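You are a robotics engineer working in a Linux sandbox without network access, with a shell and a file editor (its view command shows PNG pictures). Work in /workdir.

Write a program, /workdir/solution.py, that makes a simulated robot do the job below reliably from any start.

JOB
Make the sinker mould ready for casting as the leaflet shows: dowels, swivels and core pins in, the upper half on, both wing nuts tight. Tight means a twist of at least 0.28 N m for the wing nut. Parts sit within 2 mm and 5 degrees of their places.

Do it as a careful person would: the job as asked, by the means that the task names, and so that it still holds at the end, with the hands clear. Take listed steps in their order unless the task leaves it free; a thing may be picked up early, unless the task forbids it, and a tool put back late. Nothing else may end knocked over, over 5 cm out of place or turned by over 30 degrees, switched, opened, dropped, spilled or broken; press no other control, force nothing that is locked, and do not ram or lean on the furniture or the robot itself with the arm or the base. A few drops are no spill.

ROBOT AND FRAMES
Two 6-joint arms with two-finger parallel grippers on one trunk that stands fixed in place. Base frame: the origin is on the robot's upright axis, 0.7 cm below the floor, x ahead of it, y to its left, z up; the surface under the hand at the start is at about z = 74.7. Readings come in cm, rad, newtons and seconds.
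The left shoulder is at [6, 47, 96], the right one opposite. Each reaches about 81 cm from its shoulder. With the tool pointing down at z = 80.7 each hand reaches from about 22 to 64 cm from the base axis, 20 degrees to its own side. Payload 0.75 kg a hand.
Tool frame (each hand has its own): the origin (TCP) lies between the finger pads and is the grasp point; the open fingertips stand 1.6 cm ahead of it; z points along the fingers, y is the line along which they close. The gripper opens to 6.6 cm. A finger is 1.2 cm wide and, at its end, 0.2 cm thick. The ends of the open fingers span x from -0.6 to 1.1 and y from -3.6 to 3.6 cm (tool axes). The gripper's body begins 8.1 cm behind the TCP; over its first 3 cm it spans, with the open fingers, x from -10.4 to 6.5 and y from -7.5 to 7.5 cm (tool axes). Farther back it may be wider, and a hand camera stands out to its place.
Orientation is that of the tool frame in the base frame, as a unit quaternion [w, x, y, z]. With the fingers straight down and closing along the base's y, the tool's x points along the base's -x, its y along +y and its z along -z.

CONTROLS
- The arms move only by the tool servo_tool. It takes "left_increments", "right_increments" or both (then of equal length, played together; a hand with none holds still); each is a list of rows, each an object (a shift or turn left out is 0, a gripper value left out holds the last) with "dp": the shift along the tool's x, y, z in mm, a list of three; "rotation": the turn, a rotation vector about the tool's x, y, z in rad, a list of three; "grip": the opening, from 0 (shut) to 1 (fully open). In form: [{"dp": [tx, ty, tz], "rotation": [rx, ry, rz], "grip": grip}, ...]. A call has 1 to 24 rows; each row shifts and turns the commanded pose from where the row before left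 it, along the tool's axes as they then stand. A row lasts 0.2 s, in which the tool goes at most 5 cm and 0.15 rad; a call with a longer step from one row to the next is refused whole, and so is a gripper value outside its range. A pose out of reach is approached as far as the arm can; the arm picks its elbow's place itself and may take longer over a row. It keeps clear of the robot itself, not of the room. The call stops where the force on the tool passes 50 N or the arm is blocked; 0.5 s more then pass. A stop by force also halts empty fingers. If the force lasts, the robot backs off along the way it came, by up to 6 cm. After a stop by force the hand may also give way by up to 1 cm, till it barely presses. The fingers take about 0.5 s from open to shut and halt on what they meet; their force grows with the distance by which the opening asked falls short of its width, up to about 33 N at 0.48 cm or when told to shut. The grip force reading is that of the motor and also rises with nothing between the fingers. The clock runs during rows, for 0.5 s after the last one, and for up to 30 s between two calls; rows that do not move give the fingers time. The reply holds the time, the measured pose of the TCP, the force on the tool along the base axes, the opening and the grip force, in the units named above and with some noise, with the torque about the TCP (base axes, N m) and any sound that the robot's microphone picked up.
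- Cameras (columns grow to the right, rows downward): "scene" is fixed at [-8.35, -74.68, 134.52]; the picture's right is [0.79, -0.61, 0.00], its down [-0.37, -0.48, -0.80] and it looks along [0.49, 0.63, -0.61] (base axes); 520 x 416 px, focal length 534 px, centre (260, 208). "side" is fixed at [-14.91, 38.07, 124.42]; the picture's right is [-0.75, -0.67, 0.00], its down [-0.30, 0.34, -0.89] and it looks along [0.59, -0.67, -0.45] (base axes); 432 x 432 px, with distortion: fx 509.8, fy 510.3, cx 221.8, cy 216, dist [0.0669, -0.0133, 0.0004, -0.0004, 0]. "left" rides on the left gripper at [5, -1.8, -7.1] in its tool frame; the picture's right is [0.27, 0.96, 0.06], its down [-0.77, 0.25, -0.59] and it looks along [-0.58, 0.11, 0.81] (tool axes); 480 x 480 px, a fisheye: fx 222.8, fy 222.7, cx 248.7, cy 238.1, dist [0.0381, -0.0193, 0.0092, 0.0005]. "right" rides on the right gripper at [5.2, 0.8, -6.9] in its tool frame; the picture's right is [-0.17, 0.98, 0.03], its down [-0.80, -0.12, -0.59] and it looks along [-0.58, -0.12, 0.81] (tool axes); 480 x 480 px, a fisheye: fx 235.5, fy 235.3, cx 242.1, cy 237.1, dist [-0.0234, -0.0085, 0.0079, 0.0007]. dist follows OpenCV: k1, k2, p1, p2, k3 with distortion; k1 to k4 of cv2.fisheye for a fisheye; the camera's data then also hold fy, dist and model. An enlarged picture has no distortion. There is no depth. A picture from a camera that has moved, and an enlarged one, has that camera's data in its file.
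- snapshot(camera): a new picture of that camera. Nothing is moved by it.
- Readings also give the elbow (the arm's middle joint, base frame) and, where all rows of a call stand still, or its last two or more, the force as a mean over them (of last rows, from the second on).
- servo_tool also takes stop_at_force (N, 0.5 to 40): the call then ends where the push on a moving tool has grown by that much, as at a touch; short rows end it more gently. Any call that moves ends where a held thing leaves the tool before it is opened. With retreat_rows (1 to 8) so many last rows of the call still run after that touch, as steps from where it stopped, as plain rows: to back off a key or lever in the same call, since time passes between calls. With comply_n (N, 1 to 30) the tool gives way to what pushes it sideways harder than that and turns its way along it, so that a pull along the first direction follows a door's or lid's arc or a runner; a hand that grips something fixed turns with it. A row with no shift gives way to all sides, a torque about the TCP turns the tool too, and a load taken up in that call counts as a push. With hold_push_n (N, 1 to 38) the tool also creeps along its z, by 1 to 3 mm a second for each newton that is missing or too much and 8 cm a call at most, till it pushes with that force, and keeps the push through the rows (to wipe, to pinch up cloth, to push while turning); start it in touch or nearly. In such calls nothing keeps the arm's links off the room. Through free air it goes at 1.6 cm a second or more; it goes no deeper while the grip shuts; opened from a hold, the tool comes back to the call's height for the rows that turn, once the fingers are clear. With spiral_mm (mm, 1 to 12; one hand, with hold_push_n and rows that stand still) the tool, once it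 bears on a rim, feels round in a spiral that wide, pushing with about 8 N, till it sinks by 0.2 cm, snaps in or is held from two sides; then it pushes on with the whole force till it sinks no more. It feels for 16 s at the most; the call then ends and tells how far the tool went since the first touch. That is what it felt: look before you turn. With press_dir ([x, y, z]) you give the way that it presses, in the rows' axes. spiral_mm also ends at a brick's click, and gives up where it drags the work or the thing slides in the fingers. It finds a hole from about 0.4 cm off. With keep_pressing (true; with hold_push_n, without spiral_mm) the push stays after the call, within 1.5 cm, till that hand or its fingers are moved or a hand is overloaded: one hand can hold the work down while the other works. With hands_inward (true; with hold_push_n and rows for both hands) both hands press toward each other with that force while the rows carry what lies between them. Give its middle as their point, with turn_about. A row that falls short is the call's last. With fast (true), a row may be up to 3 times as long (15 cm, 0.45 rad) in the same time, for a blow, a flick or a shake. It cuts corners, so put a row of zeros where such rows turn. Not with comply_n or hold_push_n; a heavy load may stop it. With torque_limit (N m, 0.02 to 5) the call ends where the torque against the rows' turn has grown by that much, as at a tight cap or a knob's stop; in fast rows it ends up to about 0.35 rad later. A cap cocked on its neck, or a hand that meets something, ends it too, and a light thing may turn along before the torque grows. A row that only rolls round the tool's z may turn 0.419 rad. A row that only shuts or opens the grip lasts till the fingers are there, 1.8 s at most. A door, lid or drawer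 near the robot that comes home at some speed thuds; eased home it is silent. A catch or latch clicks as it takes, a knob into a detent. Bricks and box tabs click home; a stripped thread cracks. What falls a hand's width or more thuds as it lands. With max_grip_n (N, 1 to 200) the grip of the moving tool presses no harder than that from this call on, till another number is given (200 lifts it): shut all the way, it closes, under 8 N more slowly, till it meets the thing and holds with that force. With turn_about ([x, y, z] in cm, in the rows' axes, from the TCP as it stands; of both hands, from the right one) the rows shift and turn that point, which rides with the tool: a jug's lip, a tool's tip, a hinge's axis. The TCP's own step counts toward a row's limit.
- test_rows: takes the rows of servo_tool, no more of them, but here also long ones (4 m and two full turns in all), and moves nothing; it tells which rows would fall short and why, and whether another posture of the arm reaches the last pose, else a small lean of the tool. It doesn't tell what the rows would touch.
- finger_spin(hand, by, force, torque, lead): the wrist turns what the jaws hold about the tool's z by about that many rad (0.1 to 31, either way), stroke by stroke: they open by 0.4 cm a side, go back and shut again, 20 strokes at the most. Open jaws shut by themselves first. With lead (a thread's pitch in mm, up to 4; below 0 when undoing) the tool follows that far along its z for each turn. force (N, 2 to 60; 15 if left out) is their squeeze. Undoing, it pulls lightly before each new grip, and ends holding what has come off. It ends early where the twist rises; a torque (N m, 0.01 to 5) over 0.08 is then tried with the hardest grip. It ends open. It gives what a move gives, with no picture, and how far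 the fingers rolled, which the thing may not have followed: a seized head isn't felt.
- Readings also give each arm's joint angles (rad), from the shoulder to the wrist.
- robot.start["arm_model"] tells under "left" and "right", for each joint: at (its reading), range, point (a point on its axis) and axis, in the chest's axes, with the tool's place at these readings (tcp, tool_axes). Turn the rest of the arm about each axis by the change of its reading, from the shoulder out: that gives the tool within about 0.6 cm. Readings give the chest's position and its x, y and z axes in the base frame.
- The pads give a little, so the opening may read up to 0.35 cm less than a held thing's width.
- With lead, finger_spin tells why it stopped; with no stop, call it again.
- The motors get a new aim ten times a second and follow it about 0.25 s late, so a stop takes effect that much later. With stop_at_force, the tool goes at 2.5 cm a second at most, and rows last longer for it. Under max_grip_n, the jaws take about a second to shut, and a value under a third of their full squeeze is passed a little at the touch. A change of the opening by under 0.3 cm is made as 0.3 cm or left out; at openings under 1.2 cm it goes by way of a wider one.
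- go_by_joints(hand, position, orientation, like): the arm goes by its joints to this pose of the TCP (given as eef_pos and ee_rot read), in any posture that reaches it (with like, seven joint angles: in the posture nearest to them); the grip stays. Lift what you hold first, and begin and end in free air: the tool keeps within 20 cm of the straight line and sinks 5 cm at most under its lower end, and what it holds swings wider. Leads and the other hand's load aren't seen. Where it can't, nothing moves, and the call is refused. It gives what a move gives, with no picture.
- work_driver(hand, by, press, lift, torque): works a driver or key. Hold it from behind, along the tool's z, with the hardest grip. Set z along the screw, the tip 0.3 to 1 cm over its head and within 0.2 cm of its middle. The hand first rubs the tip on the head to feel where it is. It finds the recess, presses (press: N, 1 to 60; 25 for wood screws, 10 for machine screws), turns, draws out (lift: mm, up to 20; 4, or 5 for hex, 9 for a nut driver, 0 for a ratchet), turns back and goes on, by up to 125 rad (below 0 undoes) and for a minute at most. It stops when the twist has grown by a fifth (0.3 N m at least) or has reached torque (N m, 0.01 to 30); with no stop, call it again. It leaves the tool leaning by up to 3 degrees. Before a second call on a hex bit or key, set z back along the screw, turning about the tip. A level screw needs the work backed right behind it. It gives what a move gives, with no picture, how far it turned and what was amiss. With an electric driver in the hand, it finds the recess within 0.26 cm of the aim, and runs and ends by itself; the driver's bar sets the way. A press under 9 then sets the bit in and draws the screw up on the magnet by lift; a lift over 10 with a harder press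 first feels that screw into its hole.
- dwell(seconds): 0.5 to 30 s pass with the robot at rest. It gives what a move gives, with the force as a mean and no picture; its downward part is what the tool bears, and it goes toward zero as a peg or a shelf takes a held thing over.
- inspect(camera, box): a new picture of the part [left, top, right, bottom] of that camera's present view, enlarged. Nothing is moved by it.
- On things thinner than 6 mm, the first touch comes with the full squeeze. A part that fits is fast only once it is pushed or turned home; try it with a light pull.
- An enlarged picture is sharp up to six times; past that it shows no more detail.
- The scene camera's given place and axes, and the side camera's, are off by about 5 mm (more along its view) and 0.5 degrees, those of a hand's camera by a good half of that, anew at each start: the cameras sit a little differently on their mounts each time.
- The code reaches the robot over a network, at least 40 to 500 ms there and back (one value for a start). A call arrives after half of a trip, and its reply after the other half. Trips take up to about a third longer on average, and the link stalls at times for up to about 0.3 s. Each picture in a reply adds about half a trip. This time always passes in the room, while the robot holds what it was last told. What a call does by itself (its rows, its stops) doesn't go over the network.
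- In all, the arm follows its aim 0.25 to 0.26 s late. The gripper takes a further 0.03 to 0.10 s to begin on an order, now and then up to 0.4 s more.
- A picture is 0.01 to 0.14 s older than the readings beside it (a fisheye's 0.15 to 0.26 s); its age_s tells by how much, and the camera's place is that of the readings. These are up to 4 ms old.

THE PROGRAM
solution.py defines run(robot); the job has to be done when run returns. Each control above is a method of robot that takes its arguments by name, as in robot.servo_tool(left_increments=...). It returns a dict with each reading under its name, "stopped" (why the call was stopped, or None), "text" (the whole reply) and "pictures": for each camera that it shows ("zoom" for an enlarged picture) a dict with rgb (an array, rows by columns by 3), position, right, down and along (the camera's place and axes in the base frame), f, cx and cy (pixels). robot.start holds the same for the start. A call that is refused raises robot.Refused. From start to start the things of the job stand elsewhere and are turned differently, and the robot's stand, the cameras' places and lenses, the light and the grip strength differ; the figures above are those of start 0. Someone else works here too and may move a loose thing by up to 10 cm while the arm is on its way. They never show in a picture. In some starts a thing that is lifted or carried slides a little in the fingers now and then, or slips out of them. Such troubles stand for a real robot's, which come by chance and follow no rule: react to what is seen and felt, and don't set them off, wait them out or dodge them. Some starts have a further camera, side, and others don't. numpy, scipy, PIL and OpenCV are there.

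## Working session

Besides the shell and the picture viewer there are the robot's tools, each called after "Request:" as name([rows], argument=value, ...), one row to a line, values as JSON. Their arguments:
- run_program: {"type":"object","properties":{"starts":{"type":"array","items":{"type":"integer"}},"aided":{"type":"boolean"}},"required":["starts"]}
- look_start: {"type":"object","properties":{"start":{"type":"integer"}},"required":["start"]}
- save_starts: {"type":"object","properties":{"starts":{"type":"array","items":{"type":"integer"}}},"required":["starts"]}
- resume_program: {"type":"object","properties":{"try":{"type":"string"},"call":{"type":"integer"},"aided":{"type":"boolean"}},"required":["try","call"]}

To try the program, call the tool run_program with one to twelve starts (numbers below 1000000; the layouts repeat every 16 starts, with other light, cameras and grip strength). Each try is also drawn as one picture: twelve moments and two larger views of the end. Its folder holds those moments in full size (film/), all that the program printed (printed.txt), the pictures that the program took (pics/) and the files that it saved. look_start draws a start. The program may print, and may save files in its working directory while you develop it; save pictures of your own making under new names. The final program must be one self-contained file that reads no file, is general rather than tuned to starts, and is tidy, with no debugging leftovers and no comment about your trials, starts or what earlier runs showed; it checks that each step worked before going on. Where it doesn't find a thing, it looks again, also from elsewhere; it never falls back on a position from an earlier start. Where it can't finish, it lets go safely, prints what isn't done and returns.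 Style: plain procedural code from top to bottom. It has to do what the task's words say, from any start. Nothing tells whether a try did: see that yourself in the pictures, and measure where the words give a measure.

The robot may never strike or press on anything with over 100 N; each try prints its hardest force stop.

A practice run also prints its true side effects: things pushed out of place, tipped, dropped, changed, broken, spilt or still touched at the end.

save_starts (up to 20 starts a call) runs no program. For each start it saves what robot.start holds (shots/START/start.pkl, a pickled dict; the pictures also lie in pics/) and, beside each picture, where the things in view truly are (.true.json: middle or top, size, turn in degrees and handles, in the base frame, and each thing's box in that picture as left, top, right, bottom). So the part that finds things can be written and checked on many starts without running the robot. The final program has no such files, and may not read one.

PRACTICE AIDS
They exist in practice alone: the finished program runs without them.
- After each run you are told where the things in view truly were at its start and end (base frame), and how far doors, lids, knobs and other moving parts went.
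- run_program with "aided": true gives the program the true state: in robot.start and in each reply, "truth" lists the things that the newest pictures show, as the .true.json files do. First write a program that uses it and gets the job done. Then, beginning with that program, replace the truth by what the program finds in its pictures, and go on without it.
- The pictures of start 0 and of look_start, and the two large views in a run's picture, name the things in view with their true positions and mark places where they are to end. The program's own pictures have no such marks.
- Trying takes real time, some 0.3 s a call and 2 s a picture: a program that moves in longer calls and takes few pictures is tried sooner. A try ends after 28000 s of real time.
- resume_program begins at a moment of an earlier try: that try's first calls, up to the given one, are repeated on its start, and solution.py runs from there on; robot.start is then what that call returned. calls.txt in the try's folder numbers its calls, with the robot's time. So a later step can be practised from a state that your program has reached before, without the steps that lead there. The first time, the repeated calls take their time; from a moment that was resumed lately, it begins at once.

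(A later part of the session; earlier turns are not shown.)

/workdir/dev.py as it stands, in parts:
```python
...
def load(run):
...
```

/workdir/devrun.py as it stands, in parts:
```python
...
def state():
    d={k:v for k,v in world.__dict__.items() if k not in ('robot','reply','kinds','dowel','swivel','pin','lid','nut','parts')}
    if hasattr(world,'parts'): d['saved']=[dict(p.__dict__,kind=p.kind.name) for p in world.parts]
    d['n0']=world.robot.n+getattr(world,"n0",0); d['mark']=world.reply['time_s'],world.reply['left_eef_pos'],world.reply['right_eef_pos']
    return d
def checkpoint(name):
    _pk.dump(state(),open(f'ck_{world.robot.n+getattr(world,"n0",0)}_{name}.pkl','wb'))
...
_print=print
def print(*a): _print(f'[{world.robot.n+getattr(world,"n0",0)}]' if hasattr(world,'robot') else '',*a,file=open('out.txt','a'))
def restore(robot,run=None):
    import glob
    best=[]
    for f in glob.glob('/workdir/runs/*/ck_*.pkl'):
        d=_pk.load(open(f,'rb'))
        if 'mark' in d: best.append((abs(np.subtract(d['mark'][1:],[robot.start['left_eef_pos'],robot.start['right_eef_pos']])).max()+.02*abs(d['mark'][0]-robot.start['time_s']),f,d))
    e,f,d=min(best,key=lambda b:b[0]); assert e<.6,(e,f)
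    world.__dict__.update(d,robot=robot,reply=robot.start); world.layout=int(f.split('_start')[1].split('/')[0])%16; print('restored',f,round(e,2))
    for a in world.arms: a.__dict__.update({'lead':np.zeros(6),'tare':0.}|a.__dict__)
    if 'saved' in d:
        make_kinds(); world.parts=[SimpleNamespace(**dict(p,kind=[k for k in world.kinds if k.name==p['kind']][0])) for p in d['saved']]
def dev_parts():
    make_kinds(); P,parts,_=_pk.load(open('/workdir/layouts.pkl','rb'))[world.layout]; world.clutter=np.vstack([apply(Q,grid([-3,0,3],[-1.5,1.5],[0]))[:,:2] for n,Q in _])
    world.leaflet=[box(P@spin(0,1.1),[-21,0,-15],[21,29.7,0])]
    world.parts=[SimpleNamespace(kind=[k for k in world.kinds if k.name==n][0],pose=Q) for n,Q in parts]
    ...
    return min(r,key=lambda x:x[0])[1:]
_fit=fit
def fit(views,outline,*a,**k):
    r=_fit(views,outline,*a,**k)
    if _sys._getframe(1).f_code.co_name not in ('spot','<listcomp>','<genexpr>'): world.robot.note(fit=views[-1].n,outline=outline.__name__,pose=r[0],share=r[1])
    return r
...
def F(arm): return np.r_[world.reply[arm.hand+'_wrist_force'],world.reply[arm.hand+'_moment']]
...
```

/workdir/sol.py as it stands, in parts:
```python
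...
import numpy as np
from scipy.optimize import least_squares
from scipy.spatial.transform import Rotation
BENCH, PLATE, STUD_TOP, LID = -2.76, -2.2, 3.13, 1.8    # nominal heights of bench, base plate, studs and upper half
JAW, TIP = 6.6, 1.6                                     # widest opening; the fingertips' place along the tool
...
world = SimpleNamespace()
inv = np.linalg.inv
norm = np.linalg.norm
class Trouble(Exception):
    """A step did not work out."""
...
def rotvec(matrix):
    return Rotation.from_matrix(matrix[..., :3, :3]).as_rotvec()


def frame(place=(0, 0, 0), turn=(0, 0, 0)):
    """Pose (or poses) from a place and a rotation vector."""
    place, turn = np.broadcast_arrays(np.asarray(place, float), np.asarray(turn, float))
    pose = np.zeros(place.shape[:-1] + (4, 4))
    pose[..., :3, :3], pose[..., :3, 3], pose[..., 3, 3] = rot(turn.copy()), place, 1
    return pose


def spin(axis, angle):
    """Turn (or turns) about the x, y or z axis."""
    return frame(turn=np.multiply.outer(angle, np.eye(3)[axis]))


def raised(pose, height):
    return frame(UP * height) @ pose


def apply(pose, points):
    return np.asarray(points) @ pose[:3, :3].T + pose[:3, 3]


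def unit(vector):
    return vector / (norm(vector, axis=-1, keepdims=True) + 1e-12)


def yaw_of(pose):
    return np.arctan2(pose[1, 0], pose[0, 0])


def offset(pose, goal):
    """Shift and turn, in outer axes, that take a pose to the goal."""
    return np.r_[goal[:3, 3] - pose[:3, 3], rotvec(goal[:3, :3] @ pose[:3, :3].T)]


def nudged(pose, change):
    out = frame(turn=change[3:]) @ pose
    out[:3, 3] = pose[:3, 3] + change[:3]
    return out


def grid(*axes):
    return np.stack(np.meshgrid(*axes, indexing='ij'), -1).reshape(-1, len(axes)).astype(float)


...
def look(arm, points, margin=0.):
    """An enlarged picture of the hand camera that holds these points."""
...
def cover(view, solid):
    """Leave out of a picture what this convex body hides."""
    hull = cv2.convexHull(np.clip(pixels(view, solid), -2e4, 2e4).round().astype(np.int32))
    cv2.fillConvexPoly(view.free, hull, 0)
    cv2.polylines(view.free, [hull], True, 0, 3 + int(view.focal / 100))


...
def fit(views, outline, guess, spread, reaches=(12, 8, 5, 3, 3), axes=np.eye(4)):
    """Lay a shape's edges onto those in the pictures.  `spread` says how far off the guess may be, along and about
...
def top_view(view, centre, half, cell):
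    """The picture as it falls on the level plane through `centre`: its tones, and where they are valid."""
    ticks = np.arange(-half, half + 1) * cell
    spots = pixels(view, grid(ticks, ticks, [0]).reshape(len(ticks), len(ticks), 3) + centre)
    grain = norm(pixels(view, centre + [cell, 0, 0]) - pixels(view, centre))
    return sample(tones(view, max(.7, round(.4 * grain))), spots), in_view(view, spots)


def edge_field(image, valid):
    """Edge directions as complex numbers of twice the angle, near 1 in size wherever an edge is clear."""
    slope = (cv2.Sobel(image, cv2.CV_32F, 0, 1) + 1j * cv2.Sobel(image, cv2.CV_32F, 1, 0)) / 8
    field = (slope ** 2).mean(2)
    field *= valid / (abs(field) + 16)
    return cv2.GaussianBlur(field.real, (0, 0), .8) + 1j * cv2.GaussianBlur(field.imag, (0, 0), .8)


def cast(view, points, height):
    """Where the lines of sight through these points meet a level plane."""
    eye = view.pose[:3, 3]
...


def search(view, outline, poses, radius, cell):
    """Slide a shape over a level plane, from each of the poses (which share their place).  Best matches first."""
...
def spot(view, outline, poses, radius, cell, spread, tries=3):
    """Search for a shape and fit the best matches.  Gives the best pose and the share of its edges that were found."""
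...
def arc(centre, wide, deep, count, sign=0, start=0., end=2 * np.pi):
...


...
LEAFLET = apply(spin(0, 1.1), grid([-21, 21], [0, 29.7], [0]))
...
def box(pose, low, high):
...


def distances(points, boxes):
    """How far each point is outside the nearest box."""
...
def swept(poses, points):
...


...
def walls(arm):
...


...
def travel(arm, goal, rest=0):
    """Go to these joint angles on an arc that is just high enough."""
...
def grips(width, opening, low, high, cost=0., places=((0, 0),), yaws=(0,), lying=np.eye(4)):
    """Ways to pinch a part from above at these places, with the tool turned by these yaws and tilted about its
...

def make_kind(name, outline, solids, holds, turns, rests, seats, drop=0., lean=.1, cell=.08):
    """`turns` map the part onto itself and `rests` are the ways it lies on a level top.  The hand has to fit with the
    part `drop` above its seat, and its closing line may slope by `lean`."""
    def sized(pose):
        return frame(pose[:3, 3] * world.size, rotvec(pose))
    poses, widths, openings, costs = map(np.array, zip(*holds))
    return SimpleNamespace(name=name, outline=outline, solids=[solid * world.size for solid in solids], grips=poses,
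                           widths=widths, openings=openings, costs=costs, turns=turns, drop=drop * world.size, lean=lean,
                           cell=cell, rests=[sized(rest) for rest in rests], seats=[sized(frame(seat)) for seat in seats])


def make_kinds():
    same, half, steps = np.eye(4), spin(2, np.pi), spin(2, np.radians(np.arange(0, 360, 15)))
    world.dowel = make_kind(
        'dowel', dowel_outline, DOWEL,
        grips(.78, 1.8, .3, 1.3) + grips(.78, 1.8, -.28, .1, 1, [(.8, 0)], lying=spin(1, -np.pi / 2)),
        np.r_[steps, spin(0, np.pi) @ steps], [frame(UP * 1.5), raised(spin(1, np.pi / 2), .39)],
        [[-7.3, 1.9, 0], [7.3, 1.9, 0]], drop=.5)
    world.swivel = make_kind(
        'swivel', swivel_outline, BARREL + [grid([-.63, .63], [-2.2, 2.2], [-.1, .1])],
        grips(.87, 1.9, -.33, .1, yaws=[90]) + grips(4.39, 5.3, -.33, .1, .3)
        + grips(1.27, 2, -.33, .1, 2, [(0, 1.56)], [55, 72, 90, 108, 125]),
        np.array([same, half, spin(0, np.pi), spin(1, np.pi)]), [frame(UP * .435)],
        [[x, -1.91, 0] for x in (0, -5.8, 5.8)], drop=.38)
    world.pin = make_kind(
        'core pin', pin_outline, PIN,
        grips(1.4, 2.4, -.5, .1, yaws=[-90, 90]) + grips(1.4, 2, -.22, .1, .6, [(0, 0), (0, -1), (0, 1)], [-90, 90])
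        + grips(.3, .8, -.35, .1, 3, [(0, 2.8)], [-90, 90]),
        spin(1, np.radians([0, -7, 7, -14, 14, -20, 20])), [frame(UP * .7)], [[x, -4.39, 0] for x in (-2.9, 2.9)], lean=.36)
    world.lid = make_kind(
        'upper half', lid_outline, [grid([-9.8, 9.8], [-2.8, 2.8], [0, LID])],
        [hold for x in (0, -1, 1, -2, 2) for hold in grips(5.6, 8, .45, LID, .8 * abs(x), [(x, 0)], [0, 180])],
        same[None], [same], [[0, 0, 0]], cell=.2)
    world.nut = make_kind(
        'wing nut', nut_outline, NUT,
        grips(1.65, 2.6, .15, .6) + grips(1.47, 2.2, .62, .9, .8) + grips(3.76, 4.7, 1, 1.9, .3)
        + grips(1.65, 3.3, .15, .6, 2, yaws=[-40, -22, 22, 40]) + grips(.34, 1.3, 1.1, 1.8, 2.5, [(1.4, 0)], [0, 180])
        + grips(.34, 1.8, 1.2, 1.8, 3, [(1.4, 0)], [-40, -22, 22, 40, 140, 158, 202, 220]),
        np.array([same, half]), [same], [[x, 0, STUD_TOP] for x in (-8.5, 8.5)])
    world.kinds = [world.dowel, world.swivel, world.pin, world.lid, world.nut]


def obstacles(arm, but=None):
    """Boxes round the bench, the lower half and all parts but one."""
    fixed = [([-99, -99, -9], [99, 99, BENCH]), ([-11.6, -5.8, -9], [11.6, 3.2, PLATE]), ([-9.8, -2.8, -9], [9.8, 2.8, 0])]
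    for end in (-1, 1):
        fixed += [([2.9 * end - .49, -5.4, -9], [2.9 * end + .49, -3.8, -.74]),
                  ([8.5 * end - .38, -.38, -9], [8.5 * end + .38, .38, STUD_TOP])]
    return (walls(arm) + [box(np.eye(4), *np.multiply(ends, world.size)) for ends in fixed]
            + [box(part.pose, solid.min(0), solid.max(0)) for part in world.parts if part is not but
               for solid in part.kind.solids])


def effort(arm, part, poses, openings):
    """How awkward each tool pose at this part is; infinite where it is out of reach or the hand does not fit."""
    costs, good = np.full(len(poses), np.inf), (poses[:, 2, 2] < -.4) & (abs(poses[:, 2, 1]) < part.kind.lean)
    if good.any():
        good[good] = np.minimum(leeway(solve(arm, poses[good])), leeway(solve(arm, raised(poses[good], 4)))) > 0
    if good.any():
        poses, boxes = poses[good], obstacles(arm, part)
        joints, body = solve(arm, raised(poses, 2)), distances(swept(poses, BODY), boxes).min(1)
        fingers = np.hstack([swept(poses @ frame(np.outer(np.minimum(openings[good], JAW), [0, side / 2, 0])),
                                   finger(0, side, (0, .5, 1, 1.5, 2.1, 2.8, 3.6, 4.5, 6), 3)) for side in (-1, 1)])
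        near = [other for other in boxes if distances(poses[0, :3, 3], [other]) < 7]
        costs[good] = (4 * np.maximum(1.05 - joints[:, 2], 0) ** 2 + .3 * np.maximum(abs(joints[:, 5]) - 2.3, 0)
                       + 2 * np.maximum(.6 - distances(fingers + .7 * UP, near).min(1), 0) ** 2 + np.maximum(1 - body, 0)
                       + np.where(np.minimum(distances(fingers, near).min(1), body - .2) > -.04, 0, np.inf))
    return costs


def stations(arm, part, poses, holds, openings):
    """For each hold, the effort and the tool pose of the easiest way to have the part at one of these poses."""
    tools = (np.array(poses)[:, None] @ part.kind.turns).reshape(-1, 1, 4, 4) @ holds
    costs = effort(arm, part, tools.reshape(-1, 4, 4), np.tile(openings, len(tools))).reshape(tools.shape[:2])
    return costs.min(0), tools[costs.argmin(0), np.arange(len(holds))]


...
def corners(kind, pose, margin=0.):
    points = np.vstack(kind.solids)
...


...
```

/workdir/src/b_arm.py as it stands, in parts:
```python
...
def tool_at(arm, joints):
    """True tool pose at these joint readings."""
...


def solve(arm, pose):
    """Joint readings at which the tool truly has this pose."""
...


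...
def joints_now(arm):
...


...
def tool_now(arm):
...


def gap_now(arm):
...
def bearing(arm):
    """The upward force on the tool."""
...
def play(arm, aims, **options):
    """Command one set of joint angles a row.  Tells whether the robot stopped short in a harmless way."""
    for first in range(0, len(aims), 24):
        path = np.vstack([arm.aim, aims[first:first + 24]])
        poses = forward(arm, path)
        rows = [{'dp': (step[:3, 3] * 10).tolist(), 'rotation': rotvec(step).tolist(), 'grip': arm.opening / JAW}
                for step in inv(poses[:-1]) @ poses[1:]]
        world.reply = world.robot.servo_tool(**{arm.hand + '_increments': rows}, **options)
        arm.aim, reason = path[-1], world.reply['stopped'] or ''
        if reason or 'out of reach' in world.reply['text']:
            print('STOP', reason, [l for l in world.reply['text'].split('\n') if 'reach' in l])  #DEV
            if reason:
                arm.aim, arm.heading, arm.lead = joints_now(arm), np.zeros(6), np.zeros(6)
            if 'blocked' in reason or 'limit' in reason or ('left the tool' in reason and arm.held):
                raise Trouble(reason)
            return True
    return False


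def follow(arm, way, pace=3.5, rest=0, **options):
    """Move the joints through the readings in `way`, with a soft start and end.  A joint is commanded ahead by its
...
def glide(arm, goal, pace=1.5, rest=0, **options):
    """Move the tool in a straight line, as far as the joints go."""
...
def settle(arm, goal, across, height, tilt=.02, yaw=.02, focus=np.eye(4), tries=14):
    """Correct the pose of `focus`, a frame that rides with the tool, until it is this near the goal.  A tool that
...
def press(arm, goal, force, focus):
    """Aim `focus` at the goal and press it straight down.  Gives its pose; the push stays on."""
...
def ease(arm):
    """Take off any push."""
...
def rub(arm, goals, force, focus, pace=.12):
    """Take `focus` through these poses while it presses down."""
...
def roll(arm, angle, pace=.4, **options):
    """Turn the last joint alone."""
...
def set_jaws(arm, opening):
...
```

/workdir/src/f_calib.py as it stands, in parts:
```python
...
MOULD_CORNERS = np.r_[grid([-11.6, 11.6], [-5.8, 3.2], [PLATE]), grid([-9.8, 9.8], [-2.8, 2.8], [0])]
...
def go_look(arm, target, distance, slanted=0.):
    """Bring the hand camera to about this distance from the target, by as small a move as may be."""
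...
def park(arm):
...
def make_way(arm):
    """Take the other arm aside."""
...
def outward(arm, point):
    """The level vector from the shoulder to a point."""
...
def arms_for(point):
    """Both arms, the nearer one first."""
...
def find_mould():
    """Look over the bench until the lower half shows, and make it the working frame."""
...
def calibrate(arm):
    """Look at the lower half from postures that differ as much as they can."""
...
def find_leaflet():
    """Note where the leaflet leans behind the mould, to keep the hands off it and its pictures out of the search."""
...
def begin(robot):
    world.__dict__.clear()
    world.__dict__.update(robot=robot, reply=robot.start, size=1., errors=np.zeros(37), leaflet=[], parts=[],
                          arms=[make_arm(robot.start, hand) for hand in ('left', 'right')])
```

```bash
cd /workdir && python3 - <<'E'
s=open('src/b_arm.py').read()
s=s.replace('''        if reason or 'out of reach' in world.reply['text']:
            print('STOP', reason, [l for l in world.reply['text'].split('\\n') if 'reach' in l])  #DEV
            if reason:
                arm.aim, arm.heading, arm.lead = joints_now(arm), np.zeros(6), np.zeros(6)
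''','''        if reason or 'out of reach' in world.reply['text']: print('STOP', reason, [l for l in world.reply['text'].split('\\n') if 'reach' in l])  #DEV
        if reason:
            arm.aim, arm.heading, arm.lead = joints_now(arm), np.zeros(6), np.zeros(6)
''')
open('src/b_arm.py','w').write(s)

s=open('src/g_kinds.py').read()
head=s[:s.index('def obstacles(')]
head=head.replace('''def make_kind(name, outline, solids, holds, turns, rests, seats, drop=0., lean=.1, cell=.08):
    """`turns` map the part onto itself and `rests` are the ways it lies on a level top.  The hand has to fit with the
    part `drop` above its seat, and its closing line may slope by `lean`."""''','''def headings(span, step):
    return spin(2, np.radians(np.arange(0, span, step)))


def make_kind(name, outline, solids, holds, turns, rests, seats, drop=0., lean=.1, cell=.08):
    """`turns` map the part onto itself and `rests` are the ways it lies on a level top.  The hand has to fit with the
    part `drop` above its seat, and its closing line may slope by `lean`."""''')
head=head.replace("spin(2, np.radians(np.arange(0, 360, 15)))\n","headings(360, 15)\n")
head=head.replace("[frame(UP * 1.5), raised(spin(1, np.pi / 2), .39)]","[frame(UP * 1.5), *raised(headings(180, 10) @ spin(1, np.pi / 2), .39)]")
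head=head.replace("[frame(UP * .435)]","raised(headings(180, 7.5), .435)")
head=head.replace(", [frame(UP * .7)], [[x, -4.39",", raised(headings(360, 5), .7),\n        [[x, -4.39")
head=head.replace("same[None], [same],","same[None], headings(360, 4),")
head=head.replace("np.array([same, half]), [same],","np.array([same, half]), headings(180, 7.5),")
open('src/g_kinds.py','w').write(head)

open('src/h_survey.py','w').write('''# ---------------------------------------------------------------- finding the parts

def floor(point):
    """The height of what a part lies on at this point."""
    x, y = abs(point[0]) / world.size, point[1] / world.size
    if x < 9.8 and abs(y) < 2.8:
        return LID * world.size * any(part.kind is world.lid and part.seat is not None for part in world.parts)
    return world.size * (PLATE if x < 11.6 and -5.8 < y < 3.2 else BENCH)


def ring(centre, radius):
    return arc(centre, radius, radius, 16)[:, :3]


def missing(kind):
    return len(kind.seats) - sum(part.kind is kind for part in world.parts)


def forget(part):
    world.parts = [other for other in world.parts if other is not part]


def hide_known(view, but=None):
    for pose in world.leaflet:
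        cover(view, apply(pose, LEAFLET))
    for part in world.parts:
        for solid in part.kind.solids if part is not but else []:
            cover(view, apply(part.pose, solid))


def turned_in_place(pose, degrees):
    return np.array([nudged(pose, np.r_[0, 0, 0, UP * angle]) for angle in np.radians(degrees)])


def spot_part(view, kind, pose, radius):
    upright = kind is world.dowel and abs(pose[2, 2]) > .7
    return spot(view, kind.outline, turned_in_place(pose, [0] if upright else [0, -4, 4]), radius, kind.cell,
                [1, 1, .1, .01, .01, .01 if upright else .2])


def still_there(arm, part, radius, needed=.5):
    """Look at a part where it should lie, and note its exact pose."""
    pose, share = spot_part(look(arm, corners(part.kind, part.pose, radius)), part.kind, part.pose, radius)
    print(' seen', part.kind.name, pose[:3, 3], offset(part.pose, pose), round(share, 2))  #DEV
    if share > needed:
        part.pose = pose
    return share > needed


def likely_poses(view, kind, centre, on_top):
    """Where a picture seems to show a part of this kind, the likeliest first."""
    ticks, matches = [0] if kind is world.lid else [-6, -2, 2, 6], []
    for place in centre + grid(ticks, ticks, [0]):
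        place[2] = floor(place) if on_top else min(floor(place), PLATE * world.size)
        if kind is world.lid or (abs(edge_field(*top_view(view, place, 20, .2))) > .45).sum() > 8:
            for score, pose in search(view, kind.outline, frame(place) @ kind.rests, 9.6 / len(ticks), kind.cell)[:3]:
                level = floor(pose[:3, 3]) if on_top else min(floor(pose[:3, 3]), PLATE * world.size)
                pose[:3, 3] = cast(view, pose[:3, 3], pose[2, 3] + level - place[2])
                matches.append((score, pose))
    return [pose for score, pose in sorted(matches, key=lambda match: -match[0])[:12] if score > .27]


def scan(arm, centre, on_top):
    """Find the missing parts within 8 cm of this point; on top of the mould too, if asked."""
    view = look(arm, ring(centre, 14))
    if not on_top:
        cover(view, MOULD_CORNERS[4:] * world.size)
    for kind in (world.lid, world.pin, world.nut, world.swivel, world.dowel):
        hide_known(view)
        checked = []
        for guess in likely_poses(view, kind, centre, on_top) if missing(kind) else []:
            pose, share = spot_part(view, kind, guess, .5)
            if missing(kind) and share > .55 and all(norm(offset(pose, other)) > .6 for other in checked):
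                checked.append(pose)
                part = SimpleNamespace(kind=kind, pose=pose, seat=None)
                print('candidate', kind.name, round(share, 2))  #DEV
                if still_there(arm, part, .8, .62):
                    world.parts.append(part)
                    hide_known(view)


def survey(near, on_top):
    """Look over the bench, from this point outward, until no part is missing; a second time from the side."""
    centres = grid(np.arange(-80, 81, 16), np.arange(-48, 49, 16), [0]) + [*near[:2], BENCH * world.size]
    centres = [centre for centre in centres if abs(centre[0]) < 48 and -36 < centre[1] < 18]
    for slanted in (0, .5):
        for centre in sorted(centres, key=lambda centre: norm(centre - near)):
            if not any(missing(kind) for kind in world.kinds):
                return
            arm = next((arm for arm in arms_for(centre) if go_look(arm, centre, 28, slanted)), None)
            if arm:
                scan(arm, centre, on_top)


def bare_bench():
    """A map, in cells of 0.25 cm, of how far each place in front of the mould is from anything but bare bench."""
    bare = np.zeros((481, 481), bool)
    places = grid(np.arange(-240, 241), np.arange(-240, 241), [0]).reshape(481, 481, 3) * .25
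    for centre in apply(world.base, grid([36], [-20, 0, 20], [0])) * [1, 1, 0]:
        target = centre + UP * BENCH * world.size
        arm = next(arm for arm in arms_for(target) if go_look(arm, target, 30))
        image, valid = top_view(look(arm, ring(target, 16)), UP * BENCH * world.size, 240, .25)
        valid &= norm(places - centre, axis=2) < 17
        hue = image / image.mean(2, keepdims=True)
        bench = np.median(hue[valid & (norm(places - centre, axis=2) < 8)], axis=0)
        bare |= valid & (abs(edge_field(image, valid)) < .5) & (abs(hue - bench).max(2) < .07)
    return cv2.distanceTransform(bare.astype(np.uint8), cv2.DIST_L2, 3) * .25


''')

rest=s[s.index('def obstacles('):s.index('def stations(')]
rest=rest.replace('''        costs[good] = (4 * np.maximum(1.05 - joints[:, 2], 0) ** 2 + .3 * np.maximum(abs(joints[:, 5]) - 2.3, 0)
''','''        costs[good] = (4 * np.maximum(1.05 - joints[:, 2], 0) ** 2 + 40 * np.maximum(joints[:, 1] - 1.03, 0) ** 2
                       + .3 * np.maximum(abs(joints[:, 5]) - 2.3, 0)
                       + sum(1.5 * (norm(poses - failed, axis=(1, 2)) < .8) for failed in world.failed)
''')
open('src/i_plan.py','w').write('''# ---------------------------------------------------------------- choosing arm, grip and way

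'''+rest+'''def stations(arm, part, poses, holds, openings, twist=0.):
    """For each hold, the effort and the tool pose of the easiest way to have the part at one of these poses, with
    room to turn it on by `twist`."""
    tools, costs = None, 0
    for angle in sorted({twist, 0}, key=abs, reverse=True):
        tools = (np.array(poses)[:, None] @ spin(2, angle) @ part.kind.turns).reshape(-1, 1, 4, 4) @ holds
        costs = np.maximum(costs, effort(arm, part, tools.reshape(-1, 4, 4), np.tile(openings, len(tools))))
    costs = costs.reshape(tools.shape[:2])
    return costs.min(0), tools[costs.argmin(0), np.arange(len(holds))]


def seat_stations(arm, part, seat, holds, widths):
    if part.kind is world.nut:
        return stations(arm, part, seat @ headings(180, 15), holds, widths + .5, -FIRST_TURN)
    return stations(arm, part, [raised(seat, part.kind.drop)], holds, widths + .5)


def footprint(kind):
    points = np.vstack(kind.solids)
    return grid(*np.linspace(points.min(0), points.max(0), 15).T[:2], [0])


def draw_in(arm, part, pose):
    """The upper half is too heavy to lift far from the shoulder.  Gives the effort of first drawing it nearer over
    the bench, and the best direction for that."""
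    away = outward(arm, pose[:3, 3])
    excess = norm(away) - 54 / world.size
    if part.kind is not world.lid or excess < -4:
        return 0., -unit(away)
    options = []
    for angle in np.radians([0, -20, 20, -40, 40, -55, 55]):
        way, length = apply(spin(2, angle), -unit(away)), (excess + 4) / np.cos(angle)
        points = apply(pose, footprint(part.kind) + .3 * UP) + np.linspace(.2, 1, 5)[:, None, None] * length * way
        room = distances(points, obstacles(arm, part, bench=False)).min()
        options.append((.15 * length + min(length / 4, 1) * (np.clip(1.2 - room, 0, 1.2) + 3 * (room < 0)), way))
    return min(options, key=lambda option: option[0])


def free_poses(part):
    """Poses on bare spots of the bench, where a part can be put down to be taken anew."""
    kind, room, poses = part.kind, bare_bench(), []
    spots = grid(np.arange(-12, 13, 2), np.arange(-12, 13, 2), [0])
    mould = [box(np.eye(4), [-12.5, -7, -9], [12.5, 99, 9]), *walls(world.arms[0])]
    for wanted in apply(world.base, [[30, 0, 0], [31, 11, 0], [31, -11, 0], [36, 22, 0], [36, -22, 0]]):
        for heading in headings(1 if kind is world.dowel else 360, 30):
            options = frame(spots + [*wanted[:2], BENCH * world.size]) @ heading @ kind.rests[0]
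            points = swept(options, footprint(kind))
            cells = np.clip(points * 4 + 240.5, 0, 480).astype(int)
            clear = np.minimum(room[cells[..., 0], cells[..., 1]], distances(points, mould)).min(1)
            best = np.argmax(8 * np.minimum(clear, 2.8) - norm(spots, axis=1))
            if clear[best] > 1.4:
                poses.append(options[best])
    return poses


def taking(part, pose):
    """Efforts and tool poses, by arm and grip, for having a part that lies at this pose, and the efforts of lifting it."""
    costs, tools = map(np.array, zip(*(stations(arm, part, [pose], part.kind.grips, part.kind.openings) for arm in world.arms)))
    return costs, tools, costs + part.kind.costs + [[draw_in(arm, part, pose)[0]] for arm in world.arms]


def seating(part, seat):
    """Efforts and tool poses, by arm and grip, for having a part at its seat."""
    return map(np.array, zip(*(seat_stations(arm, part, seat, part.kind.grips, part.kind.widths) for arm in world.arms)))


def plan(part, seat, aside=False):
    """The first leg of the easiest way to the seat, which may lead over bare spots where the part is taken anew."""
    kind = part.kind
    _, starts, lifting = taking(part, part.pose)
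    ahead, ends = (column[None] for column in seating(part, seat))
    if lifting.min() < np.inf and (aside or (lifting + ahead).min() > lifting.min() + RELAY):
        putting, tools, again = map(np.array, zip(*(taking(part, pose) for pose in free_poses(part) or [part.pose])))
        final, ends = ahead, np.r_[ends, tools]
        for _ in range(2):
            ahead = np.r_[final, putting + RELAY + (again + ahead.min(0)).min((1, 2))[:, None, None]]
        ahead[0] += np.inf if aside else 0
    totals = lifting + ahead
    if totals.min() == np.inf:
        raise Trouble(f'no hand can bring the {kind.name} to its place')
    end, side, grip = np.unravel_index(totals.argmin(), totals.shape)
    print('PLAN', kind.name, world.arms[side].hand, totals.min().round(2), 'final' if end == 0 else 'relay', kind.widths[grip].round(2), solve(world.arms[side], starts[side, grip]).round(2), solve(world.arms[side], ends[end, side, grip]).round(2), ends[end, side, grip][:2, 3].round(1))  #DEV
    return SimpleNamespace(arm=world.arms[side], hold=kind.grips[grip], width=kind.widths[grip], opening=kind.openings[grip],
                           start=starts[side, grip], end=ends[end, side, grip], final=end == 0)


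def pair_up(kind):
    """The loose part and the empty seat to do next, such that the others are left easy too."""
    parts = [part for part in world.parts if part.kind is kind and part.seat is None]
    seats = [seat for seat in kind.seats if not any(part.seat is seat for part in world.parts)]
    at_seats = [next(seating(parts[0], seat)) for seat in seats]
    costs = np.minimum([[(lifting + cost).min() for cost in at_seats]
                        for lifting in (taking(part, part.pose)[2] for part in parts)], 4)
    row, column = min(zip(*linear_sum_assignment(costs)), key=lambda pair: costs[pair])
    return parts[row], seats[column]


''')
s=open('src/i_plan.py').read()
s=s.replace('''def obstacles(arm, but=None):''','''def obstacles(arm, but, bench=True):''')
s=s.replace('''    fixed = [([-99, -99, -9], [99, 99, BENCH]), ([-11.6, -5.8, -9], [11.6, 3.2, PLATE]), ([-9.8, -2.8, -9], [9.8, 2.8, 0])]
''','''    fixed = [([-11.6, -5.8, -9], [11.6, 3.2, PLATE]), ([-9.8, -2.8, -9], [9.8, 2.8, 0])]
    fixed += [([-99, -99, -9], [99, 99, BENCH])] * bench
''')
open('src/i_plan.py','w').write(s)
s=open('src/a_head.py').read()
s=s.replace("import least_squares","import least_squares, linear_sum_assignment")
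s=s.replace("UP = np","""FIRST_TURN, TIGHT = 1., .55                             # rad that start a wing nut on its thread; N m that it is given
RELAY = 1.3                                             # effort of putting a part down and taking it anew
UP = np""")
open('src/a_head.py','w').write(s)
s=open('src/f_calib.py').read()
s=s.replace("parts=[],\n","parts=[], failed=[],\n")
open('src/f_calib.py','w').write(s)
E
rm src/h_hands.py
cat > src/j_hands.py <<'E'
# ---------------------------------------------------------------- taking a part and carrying it

def backed(tool, distance):
    """The tool pose drawn back upward, in the plane of its pads."""
    return frame(unit(UP - tool[:3, 1] * tool[2, 1]) * distance) @ tool


def lift(arm, height):
    goal = backed(tool_now(arm), height)
    for _ in range(3):
        if tool_now(arm)[2, 3] < goal[2, 3] - .3 * height:
            glide(arm, goal, rest=1)


def heave(arm, way):
    """Raise the upper half.  The stretched arm can hold and lower it but not lift it, so it is drawn nearer until it
    comes up, and is then taken so high that the rest of the way is downhill for the shoulder."""
    start = tool_now(arm)[2, 3]
    arm.tare = -5 * world.size ** 3
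    for attempt in range(14):
        arm.lead = np.array([0, -.024, -.008, 0, 0, 0])
        glide(arm, frame(.8 * UP + 1.5 * min(attempt, 1) * way) @ tool_now(arm), rest=1)
        print('  heave', tool_now(arm)[2, 3] - start, arm.aim - joints_now(arm))  #DEV
        if tool_now(arm)[2, 3] > start + (1.3 if attempt else .7):
            away = outward(arm, tool_now(arm)[:3, 3])
            high = frame(-np.clip(norm(away) / 2 - 20, 0, 4) * unit(away)) @ tool_now(arm)
            high[2, 3] = start + 10
            glide(arm, high, rest=1)
            return
    raise Trouble('the upper half does not come up')


def pick(part, leg):
    arm, kind, relation = leg.arm, part.kind, inv(part.pose) @ leg.start
    make_way(arm)
    arm.opening = JAW
    travel(arm, solve(arm, backed(leg.start, 5)), 1)
    there = still_there(arm, part, 1.5)
    if there:
        glide(arm, backed(part.pose @ relation, 2.4), rest=1)
        there = still_there(arm, part, .6, .4)
    if not there:
        forget(part)
        raise Trouble(f'the {kind.name} is not where it was')
    tool = part.pose @ relation
    set_jaws(arm, leg.opening)
    settle(arm, backed(tool, 2.2), .15, .5, .03, .03, tries=6)
    glide(arm, backed(tool, .1), 1)
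    settle(arm, tool, .09, .08, tries=8)
    error = inv(tool) @ tool_now(arm)
    if norm(error[:3, 3]) < .5:
        set_jaws(arm, 0)
    print(' gripped', gap_now(arm), round(leg.width, 2), error[:3, 3], offset(tool, tool_now(arm)))  #DEV
    if arm.opening or not max(.05, leg.width - .4) < gap_now(arm) < leg.width + .3:
        world.failed.append(leg.start)
        raise Trouble(f'the fingers missed the {kind.name}')
    arm.held, arm.focus = part, inv(leg.hold @ frame(error[:3, 3] * [1, 0, 1], rotvec(error) * [0, 1, 0]))
    if kind is world.lid:
        heave(arm, draw_in(arm, part, part.pose)[1])
    else:
        lift(arm, 4)
    check_hold(arm)


def held_pose(arm):
    return tool_now(arm) @ arm.focus


def check_hold(arm):
    """Look how the part sits in the fingers; it may have slid in them."""
    kind, tool = arm.held.kind, tool_now(arm)
    if gap_now(arm) < .05:
        raise Trouble(f'the {kind.name} has slipped out')
    view = look(arm, corners(kind, held_pose(arm), .6))
    found = []
    for x, z, tilt in grid([0, -.22, .22], [0, -.3, .3], [0, -.2, .2]):
        slid = nudged(arm.focus, np.array([x, 0, z, 0, tilt * (.25 if kind is world.lid else 1), 0]))
        pose, share = fit([view], kind.outline, tool @ slid, [.15, .05, .1, .1, .15, .1], (16, 12, 8, 5, 3, 3), tool)
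        found.append((share - .06 * bool(found), inv(tool) @ pose))
        if found[0][0] > .88:
            break
    share, focus = max(found, key=lambda option: option[0])
    print(' held', offset(arm.focus, focus), round(found[0][0], 2), round(share, 2), gap_now(arm), bearing(arm))  #DEV
    if share < .35:
        raise Trouble(f'the {kind.name} sits badly in the fingers')
    arm.focus = focus


def mould_here(arm):
    """Where the mould shows from the arm's present posture."""
    view = look(arm, MOULD_CORNERS[4:] * world.size)
    for solid in arm.held.kind.solids if arm.held else []:
        cover(view, apply(held_pose(arm), solid))
    pose, share = fit([view], closed_outline if floor(UP) else mould_outline, np.eye(4), [.15, .15, .1, .005, .005, .005],
                      (8, 5, 3, 2, 2))
    print(' mould', offset(np.eye(4), pose), round(share, 2))  #DEV
    return pose if share > .6 else np.eye(4)


def carry(arm, pose, pace=1.5):
    glide(arm, pose @ inv(arm.focus), pace)


def let_go(arm, wider):
    arm.held.pose, arm.held, arm.tare = held_pose(arm), None, 0.
    set_jaws(arm, gap_now(arm) + wider)
    lift(arm, 3.5)


def set_down(arm, pose):
    """Put the held part on the bench."""
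    part = arm.held
    travel(arm, solve(arm, raised(pose, 3) @ inv(arm.focus)), 1)
    check_hold(arm)
    carry(arm, raised(pose, .6))
    carry(arm, raised(pose, -.05), .3)
    settle(arm, raised(pose, -.03), .5, .08, .04, .1, arm.focus, 5)
    let_go(arm, 1.2)
    part.pose = frame(offset(pose, part.pose)[:3] * [1, 1, 0]) @ pose


E
cat > src/k_put.py <<'E'
# ---------------------------------------------------------------- putting each kind of part in its place

def leaning(arm, point, tip, bend):
    """A pose for `tip` at this point, with the tool leaning outward just enough to leave the elbow bent."""
    away = outward(arm, point)
    for tilt in np.radians(np.arange(4, 50, 2)):
        pose = frame(point) @ spin(2, np.arctan2(away[1], away[0])) @ spin(1, np.pi - tilt)
        if solve(arm, raised(pose, 2) @ inv(tip))[2] > bend and solve(arm, pose @ inv(tip))[1] < 1.85 - bend:
            break
    return pose


def feel_in(arm, goal, focus):
    """Lower `focus` into the mouth of a hole or onto a stud, feeling round for it if need be."""
    glide(arm, raised(goal, .6) @ inv(focus))
    settle(arm, raised(goal, .3), .07, .2, .02, .1, focus)
    glide(arm, raised(goal, -.25) @ inv(focus), .4)
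    for radius in (0, .2, .3, .45):
        if radius:
            angles = np.linspace(0, 2 * np.pi, 25)
            petals = radius * np.sin(2 * angles) * np.exp(1j * (angles + 8 * radius))
            rub(arm, frame(np.c_[petals.real, petals.imag, 0 * angles]) @ goal, 1.5, focus)
        if press(arm, raised(goal, -.25), 6, focus)[2, 3] < goal[2, 3] - .22:
            return
    raise Trouble(f'the {arm.held.kind.name} does not go in')


def push_home(arm, top):
    """Push a dowel down with the shut fingertips.  Tells whether it is home."""
    tip = frame([.8, 0, TIP])
    aim = leaning(arm, top, tip, .82)
    arm.opening = 0
    travel(arm, solve(arm, raised(aim, 1.5) @ inv(tip)))
    settle(arm, raised(aim, .5), .07, .2, .03, .1, tip)
    glide(arm, raised(aim, -.2) @ inv(tip), .4)
    home = False
    for force in (8, 20, 28, 34, 39, 42, 42):
        before = tool_now(arm) @ tip
        aim[2, 3] = before[2, 3] - .1
        now = press(arm, aim, force, tip)
        above = now[2, 3] - DOWEL_TOP * world.size
        if norm(offset(now, aim)[:2]) > .6 or above < -.4:
            break
        home = bearing(arm) > 15 and above < (.05 if force < 42 else .15)
        if home and before[2, 3] - now[2, 3] < .04:
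            break
    ease(arm)
    lift(arm, 3)
    return home


def dowel_top(arm, hole, height):
    """Look where the top of a dowel that stands in its hole is."""
    view = look(arm, grid([-1, 1], [-1, 1], [0, 3]) + hole)
    pose, share = max((fit([view], seated_dowel_outline, frame(hole + UP * (height + change - 1.5 * world.size)),
                           [.06, .06, .3, .01, .01, .01], (16, 12, 8, 5, 3, 3)) for change in np.arange(-.6, 1.1, .2)),
                      key=lambda found: found[1])
    print(' top', apply(pose, UP * 1.5 * world.size) - hole, round(height, 2), round(share, 2))  #DEV
    return apply(pose, UP * 1.5 * world.size) if share > .3 else None


def put_dowel(arm, goal):
    part, end = arm.held, arm.focus @ frame(-UP * 1.5 * world.size * np.sign(goal[2, 2]))
    feel_in(arm, goal, end)
    for force in (14, 20):
        depth = press(arm, raised(goal, (tool_now(arm) @ end)[2, 3] - .1), force, end)[2, 3]
        if depth < -1:
            break
    ease(arm)
    let_go(arm, 1)
    for _ in range(4):
        set_jaws(arm, 4)
        top = dowel_top(arm, goal[:3, 3], max(depth + 3 * world.size, 1.8))
        if top is None:
            break
        if push_home(arm, top):
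            return
    forget(part)
    raise Trouble('the dowel is not home')


def lay_in(arm, goal):
    """Lay a swivel or a core pin into its groove."""
    part, drop = arm.held, arm.held.kind.drop
    aim = frame([0, -.04, 0]) @ goal if part.kind is world.pin else goal
    carry(arm, raised(aim, 1))
    settle(arm, raised(aim, .75), .07, .15, .02, .012, arm.focus)
    carry(arm, raised(aim, .6 * drop), .4)
    settle(arm, raised(aim, .05 + drop), .08, .1, .03, .02, arm.focus, 6)
    let_go(arm, .7)
    set_jaws(arm, JAW)
    if not sits(arm, part, goal):
        raise Trouble(f'the {part.kind.name} does not sit in its groove')


def sits(arm, part, goal):
    """Look whether a part sits at its place.  One that is not to be seen near it is forgotten."""
    kind = part.kind
    view = look(arm, corners(kind, goal, .6))
    part.pose, share = max((fit([view], kind.outline, frame(shift) @ goal, [.2, .3, .1, .05, .1, .1])
                            for shift in grid([0], [0, -.15, .15, -.3, .3], [0])), key=lambda found: found[1])
    error = offset(goal, part.pose)
    print(' sits', kind.name, error, round(share, 2))  #DEV
    if share < .35:
        forget(part)
    return share > .35 and norm(error[:3] * [1, 1, .6]) < .19 and norm(error[[3, 5]]) < .08


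def put_lid(arm, goal):
    """Lower the upper half over studs and dowels.  Where it comes to rest on them, rub it to and fro until it drops."""
    part, top = arm.held, STUD_TOP * world.size
    arm.tare += bearing(arm)
    carry(arm, raised(goal, top + .8))
    check_hold(arm)
    settle(arm, raised(goal, top + .3), .07, .25, .008, .005, arm.focus, 8)
    rubs = 0
    for _ in range(30):
        height = held_pose(arm)[2, 3]
        carry(arm, raised(goal, height - .5), .3)
        print('  down', offset(goal, held_pose(arm)), F(arm))  #DEV
        if bearing(arm) > 3.5 and held_pose(arm)[2, 3] > height - .25:
            height = held_pose(arm)[2, 3]
            if height < .25:
                break
            stroke = apply(spin(2, np.pi / 2 * rubs + np.pi / 4 * (rubs // 2)), [.3 + .02 * rubs, 0, 0])
            rub(arm, frame(np.outer([1, -1, 1, -1, 0], stroke)) @ raised(goal, height), 3, arm.focus)
            check_hold(arm)
            rubs += 1
    ease(arm)
    let_go(arm, 1.5)
    if not sits(arm, part, goal):
        raise Trouble('the upper half is not down')


def put_nut(arm, goal):
    part = arm.held
    feel_in(arm, goal, arm.focus)
    turn = raised(goal, held_pose(arm)[2, 3] - goal[2, 3]) @ spin(2, -np.linspace(0, 2 * FIRST_TURN, 17))
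    reachable = np.minimum.accumulate(effort(arm, part, raised(turn, .4) @ inv(arm.focus), np.full(17, gap_now(arm) + .6)) < 2)
    rub(arm, turn[:max(8, reachable.sum())], 2, arm.focus, 1)
    ease(arm)
    let_go(arm, 1)
    tighten(part, goal[:3, 3])


def see_nut(arm, part, stud):
    """Look how a wing nut stands on its stud."""
    place = [*stud[:2], part.pose[2, 3]]
    view = look(arm, grid([-2.2, 2.2], [-2.2, 2.2], [-.5, 2.3]) + place)
    pose, share = spot(view, nut_outline, frame(place) @ headings(180, 6), .4, .08, [.06, .06, .3, .01, .01, .2])
    print(' nut', pose[:3, 3] - [*stud[:2], 0], round(np.degrees(yaw_of(pose))), round(share, 2))  #DEV
    if share > .45:
        part.pose = frame([*stud[:2], max((pose[2, 3] + place[2]) / 2, LID * world.size)], UP * yaw_of(pose))
    return share > .45


def twist_now(arm, stud):
    """The torque with which the hand turns about this stud, clockwise from above."""
    force, moment = (arm.base[:3, :3] @ world.reply[arm.hand + name] for name in ('_wrist_force', '_moment'))
    return (moment + np.cross(tool_now(arm)[:3, 3] - stud, force) / 100)[2]


def tighten(part, stud):
    """Run a wing nut down, half a turn a stroke, with the jaws loosely astride its wings, so that the tool may lean."""
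    arm, hub = arms_for(stud)[0], frame([0, 0, TIP - .4])
    aim = leaning(arm, stud + UP, hub, .65)

    def posture(height):
        joints = solve(arm, raised(aim, part.pose[2, 3] + 1.1 * world.size + height - aim[2, 3]) @ inv(hub))
        return np.r_[joints[:5], joints_now(arm)[5]]

    make_way(arm)
    arm.opening = 2.15 * world.size
    travel(arm, posture(2.6), 1)
    for _ in range(30):
        if not see_nut(arm, part, stud):
            roll(arm, -np.sign(joints_now(arm)[5]))
            if not see_nut(arm, part, stud):
                forget(part)
                raise Trouble('the wing nut is not on its stud')
        wing, angle = tool_now(arm)[:3, :3].T @ part.pose[:3, 0], joints_now(arm)[5]
        start = (angle + arm.sign * np.arctan2(wing[1], wing[0]) + 2.9) % np.pi - 2.9
        roll(arm, start - angle)
        follow(arm, np.array([posture(1.3), posture(0)]), 1)
        settle(arm, tool_at(arm, posture(0)) @ hub, .25, .22, .05, .2, hub, 5)
        resists = roll(arm, 2.9 - start, torque_limit=.2) or twist_now(arm, stud) > .2
        print('  rolled', round(start, 2), joints_now(arm)[5], offset(tool_at(arm, posture(0)) @ hub, tool_now(arm) @ hub)[:3], F(arm), gap_now(arm))  #DEV
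        while resists and twist_now(arm, stud) < TIGHT and arm.aim[5] < 2.85:
            roll(arm, .15, .05)
            print('  twist', joints_now(arm)[5], offset(tool_at(arm, posture(0)) @ hub, tool_now(arm) @ hub)[:3], F(arm), round(twist_now(arm, stud), 2), gap_now(arm))  #DEV
        tight = twist_now(arm, stud) >= TIGHT
        roll(arm, -.7)
        follow(arm, np.array([posture(1.3), posture(2.6)]), 1.5, 1)
        if tight and part.pose[2, 3] < LID * world.size + .25:
            return
        part.pose[2, 3] -= .06
    raise Trouble('the wing nut does not come tight')


E
cat > src/l_main.py <<'E'
# ---------------------------------------------------------------- the job

def recover():
    """After a mishap: take off any push, put back what is still held and get the hands clear."""
    for arm in world.arms:
        part, arm.held = arm.held, None
        if part or tool_now(arm)[2, 3] < 8:
            ease(arm)
            if part and gap_now(arm) > .05:
                lift(arm, 3)
                arm.held = part
                try:
                    set_down(arm, part.pose)
                except Trouble:
                    arm.held = None
            elif part:
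                world.last_seen = tool_now(arm)[:3, 3]
                forget(part)
            arm.tare = 0.
            set_jaws(arm, gap_now(arm) + 1)
            lift(arm, 4)


def bring(part, seat, aside=False):
    """Take a part to its seat, or one leg of the way there."""
    kind, leg = part.kind, plan(part, seat, aside)
    arm, world.last_seen = leg.arm, part.pose[:3, 3]
    pick(part, leg)
    goal = leg.end @ inv(leg.hold)
    if not leg.final:
        set_down(arm, goal)
        return
    goal, world.last_seen = raised(goal, -kind.drop), seat[:3, 3]
    put, height = {'dowel': (put_dowel, 4), 'upper half': (put_lid, 6), 'wing nut': (put_nut, 2.5)}.get(kind.name, (lay_in, 3))
    travel(arm, solve(arm, raised(goal, height) @ inv(arm.focus)), 1)
    check_hold(arm)
    put(arm, goal if kind is world.lid else mould_here(arm) @ goal)
    part.seat, part.pose = seat, part.pose if kind is world.nut else seat


def hemmed_in(kind):
    """A part for a later step that would be hard to take once this kind is in place."""
    loose = [part for part in world.parts if part.seat is None and part.kind is not kind and norm(part.pose[:2, 3]) < 25]
    now = [taking(part, part.pose)[2].min() for part in loose]
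    real = world.parts
    world.parts = [part for part in real if part.kind is not kind] + [SimpleNamespace(kind=kind, pose=seat) for seat in kind.seats]
    later = [taking(part, part.pose)[2].min() for part in loose]
    world.parts = real
    return next((part for part, before, after in zip(loose, now, later) if after > before + 2), None)


def fill(kind):
    """Put all parts of one kind in place."""
    for _ in range(8 + 4 * len(kind.seats)):
        if sum(part.kind is kind and part.seat is not None for part in world.parts) == len(kind.seats):
            return
        checkpoint(kind.name[:3])  #DEV
        try:
            if missing(kind):
                survey(world.last_seen, True)
            if not any(part.kind is kind and part.seat is None for part in world.parts):
                break
            hemmed = hemmed_in(kind)
            if hemmed:
                bring(hemmed, hemmed.kind.seats[0], aside=True)
            else:
                bring(*pair_up(kind))
        except Trouble as trouble:
            print('TROUBLE', trouble)  #DEV
            recover()
    raise Trouble(f'not every {kind.name} is in place')


def prepare():
    find_mould()
    for arm in sorted(world.arms, key=lambda arm: norm(tool_now(arm)[:3, 3])):
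        calibrate(arm)
    make_kinds()
    find_leaflet()
    world.last_seen = np.array([6., -6, 0])
    checkpoint('cal')  #DEV
    survey(world.last_seen, False)


def run(robot):
    begin(robot)
    try:
        prepare()
        for kind in world.kinds:
            fill(kind)
        print('The mould is ready for casting.')
    except Trouble as trouble:
        print('Not done:', trouble)
    for arm in world.arms:
        arm.opening = JAW
        park(arm)
E
python3 - <<'E'
s=open('/workdir/devrun.py').read()
s=s.replace("""    if hasattr(world,'parts'): d['saved']=[dict(p.__dict__,kind=p.kind.name) for p in world.parts]
""","""    d['saved']=[dict(p.__dict__,kind=p.kind.name,seat=None if p.seat is None else [s is p.seat for s in p.kind.seats].index(True)) for p in world.parts]
    d['arms']=[SimpleNamespace(**dict(a.__dict__,held=None if a.held is None else [p is a.held for p in world.parts].index(True))) for a in world.arms]
""")
i=s.index("    for a in world.arms: a.__dict__.update({'lead'"); j=s.index('_fit=fit')
s=s[:i]+"""    make_kinds(); world.parts=[SimpleNamespace(**dict(p,kind=[k for k in world.kinds if k.name==p['kind']][0])) for p in d['saved']]
    for p in world.parts: p.seat=None if p.seat is None else p.kind.seats[p.seat]
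    for a in world.arms: a.held=None if a.held is None else world.parts[a.held]
"""+s[j:]
s=s.replace("""    for f in glob.glob('/workdir/runs/*/ck_*.pkl'):
        d=_pk.load(open(f,'rb'))""","""    for f in glob.glob('/workdir/runs/%s*/ck_*.pkl'%(run or '')):
        d=_pk.load(open(f,'rb'))""")
s=s.replace("not in ('spot','<listcomp>','<genexpr>')","not in ('spot','<listcomp>')")
s=s.replace("def print(*a): _print(","def print(*a):\n    if str(a[0]).startswith(('The mould','Not done')): _print(*a)\n    _print(")
open('/workdir/devrun.py','w').write(s)
E
mkdir -p bak/ck; for f in runs/0{17,18,19,2?,30}_*/ck_*; do [ -f $f ] && rm $f; done
cat > x6.py <<'E'
def run(robot):
    begin(robot); prepare(); checkpoint('sur')
    for p in world.parts: print('PART',p.kind.name,p.pose[:3,3],round(np.degrees(yaw_of(p.pose))))
    _print([missing(k) for k in world.kinds])
    np.save('room.npy',bare_bench().astype(np.float16))
E
./build.sh x6.py; python3 -m pyflakes sol.py 2>/dev/null | head
```

```text
(no output)
```

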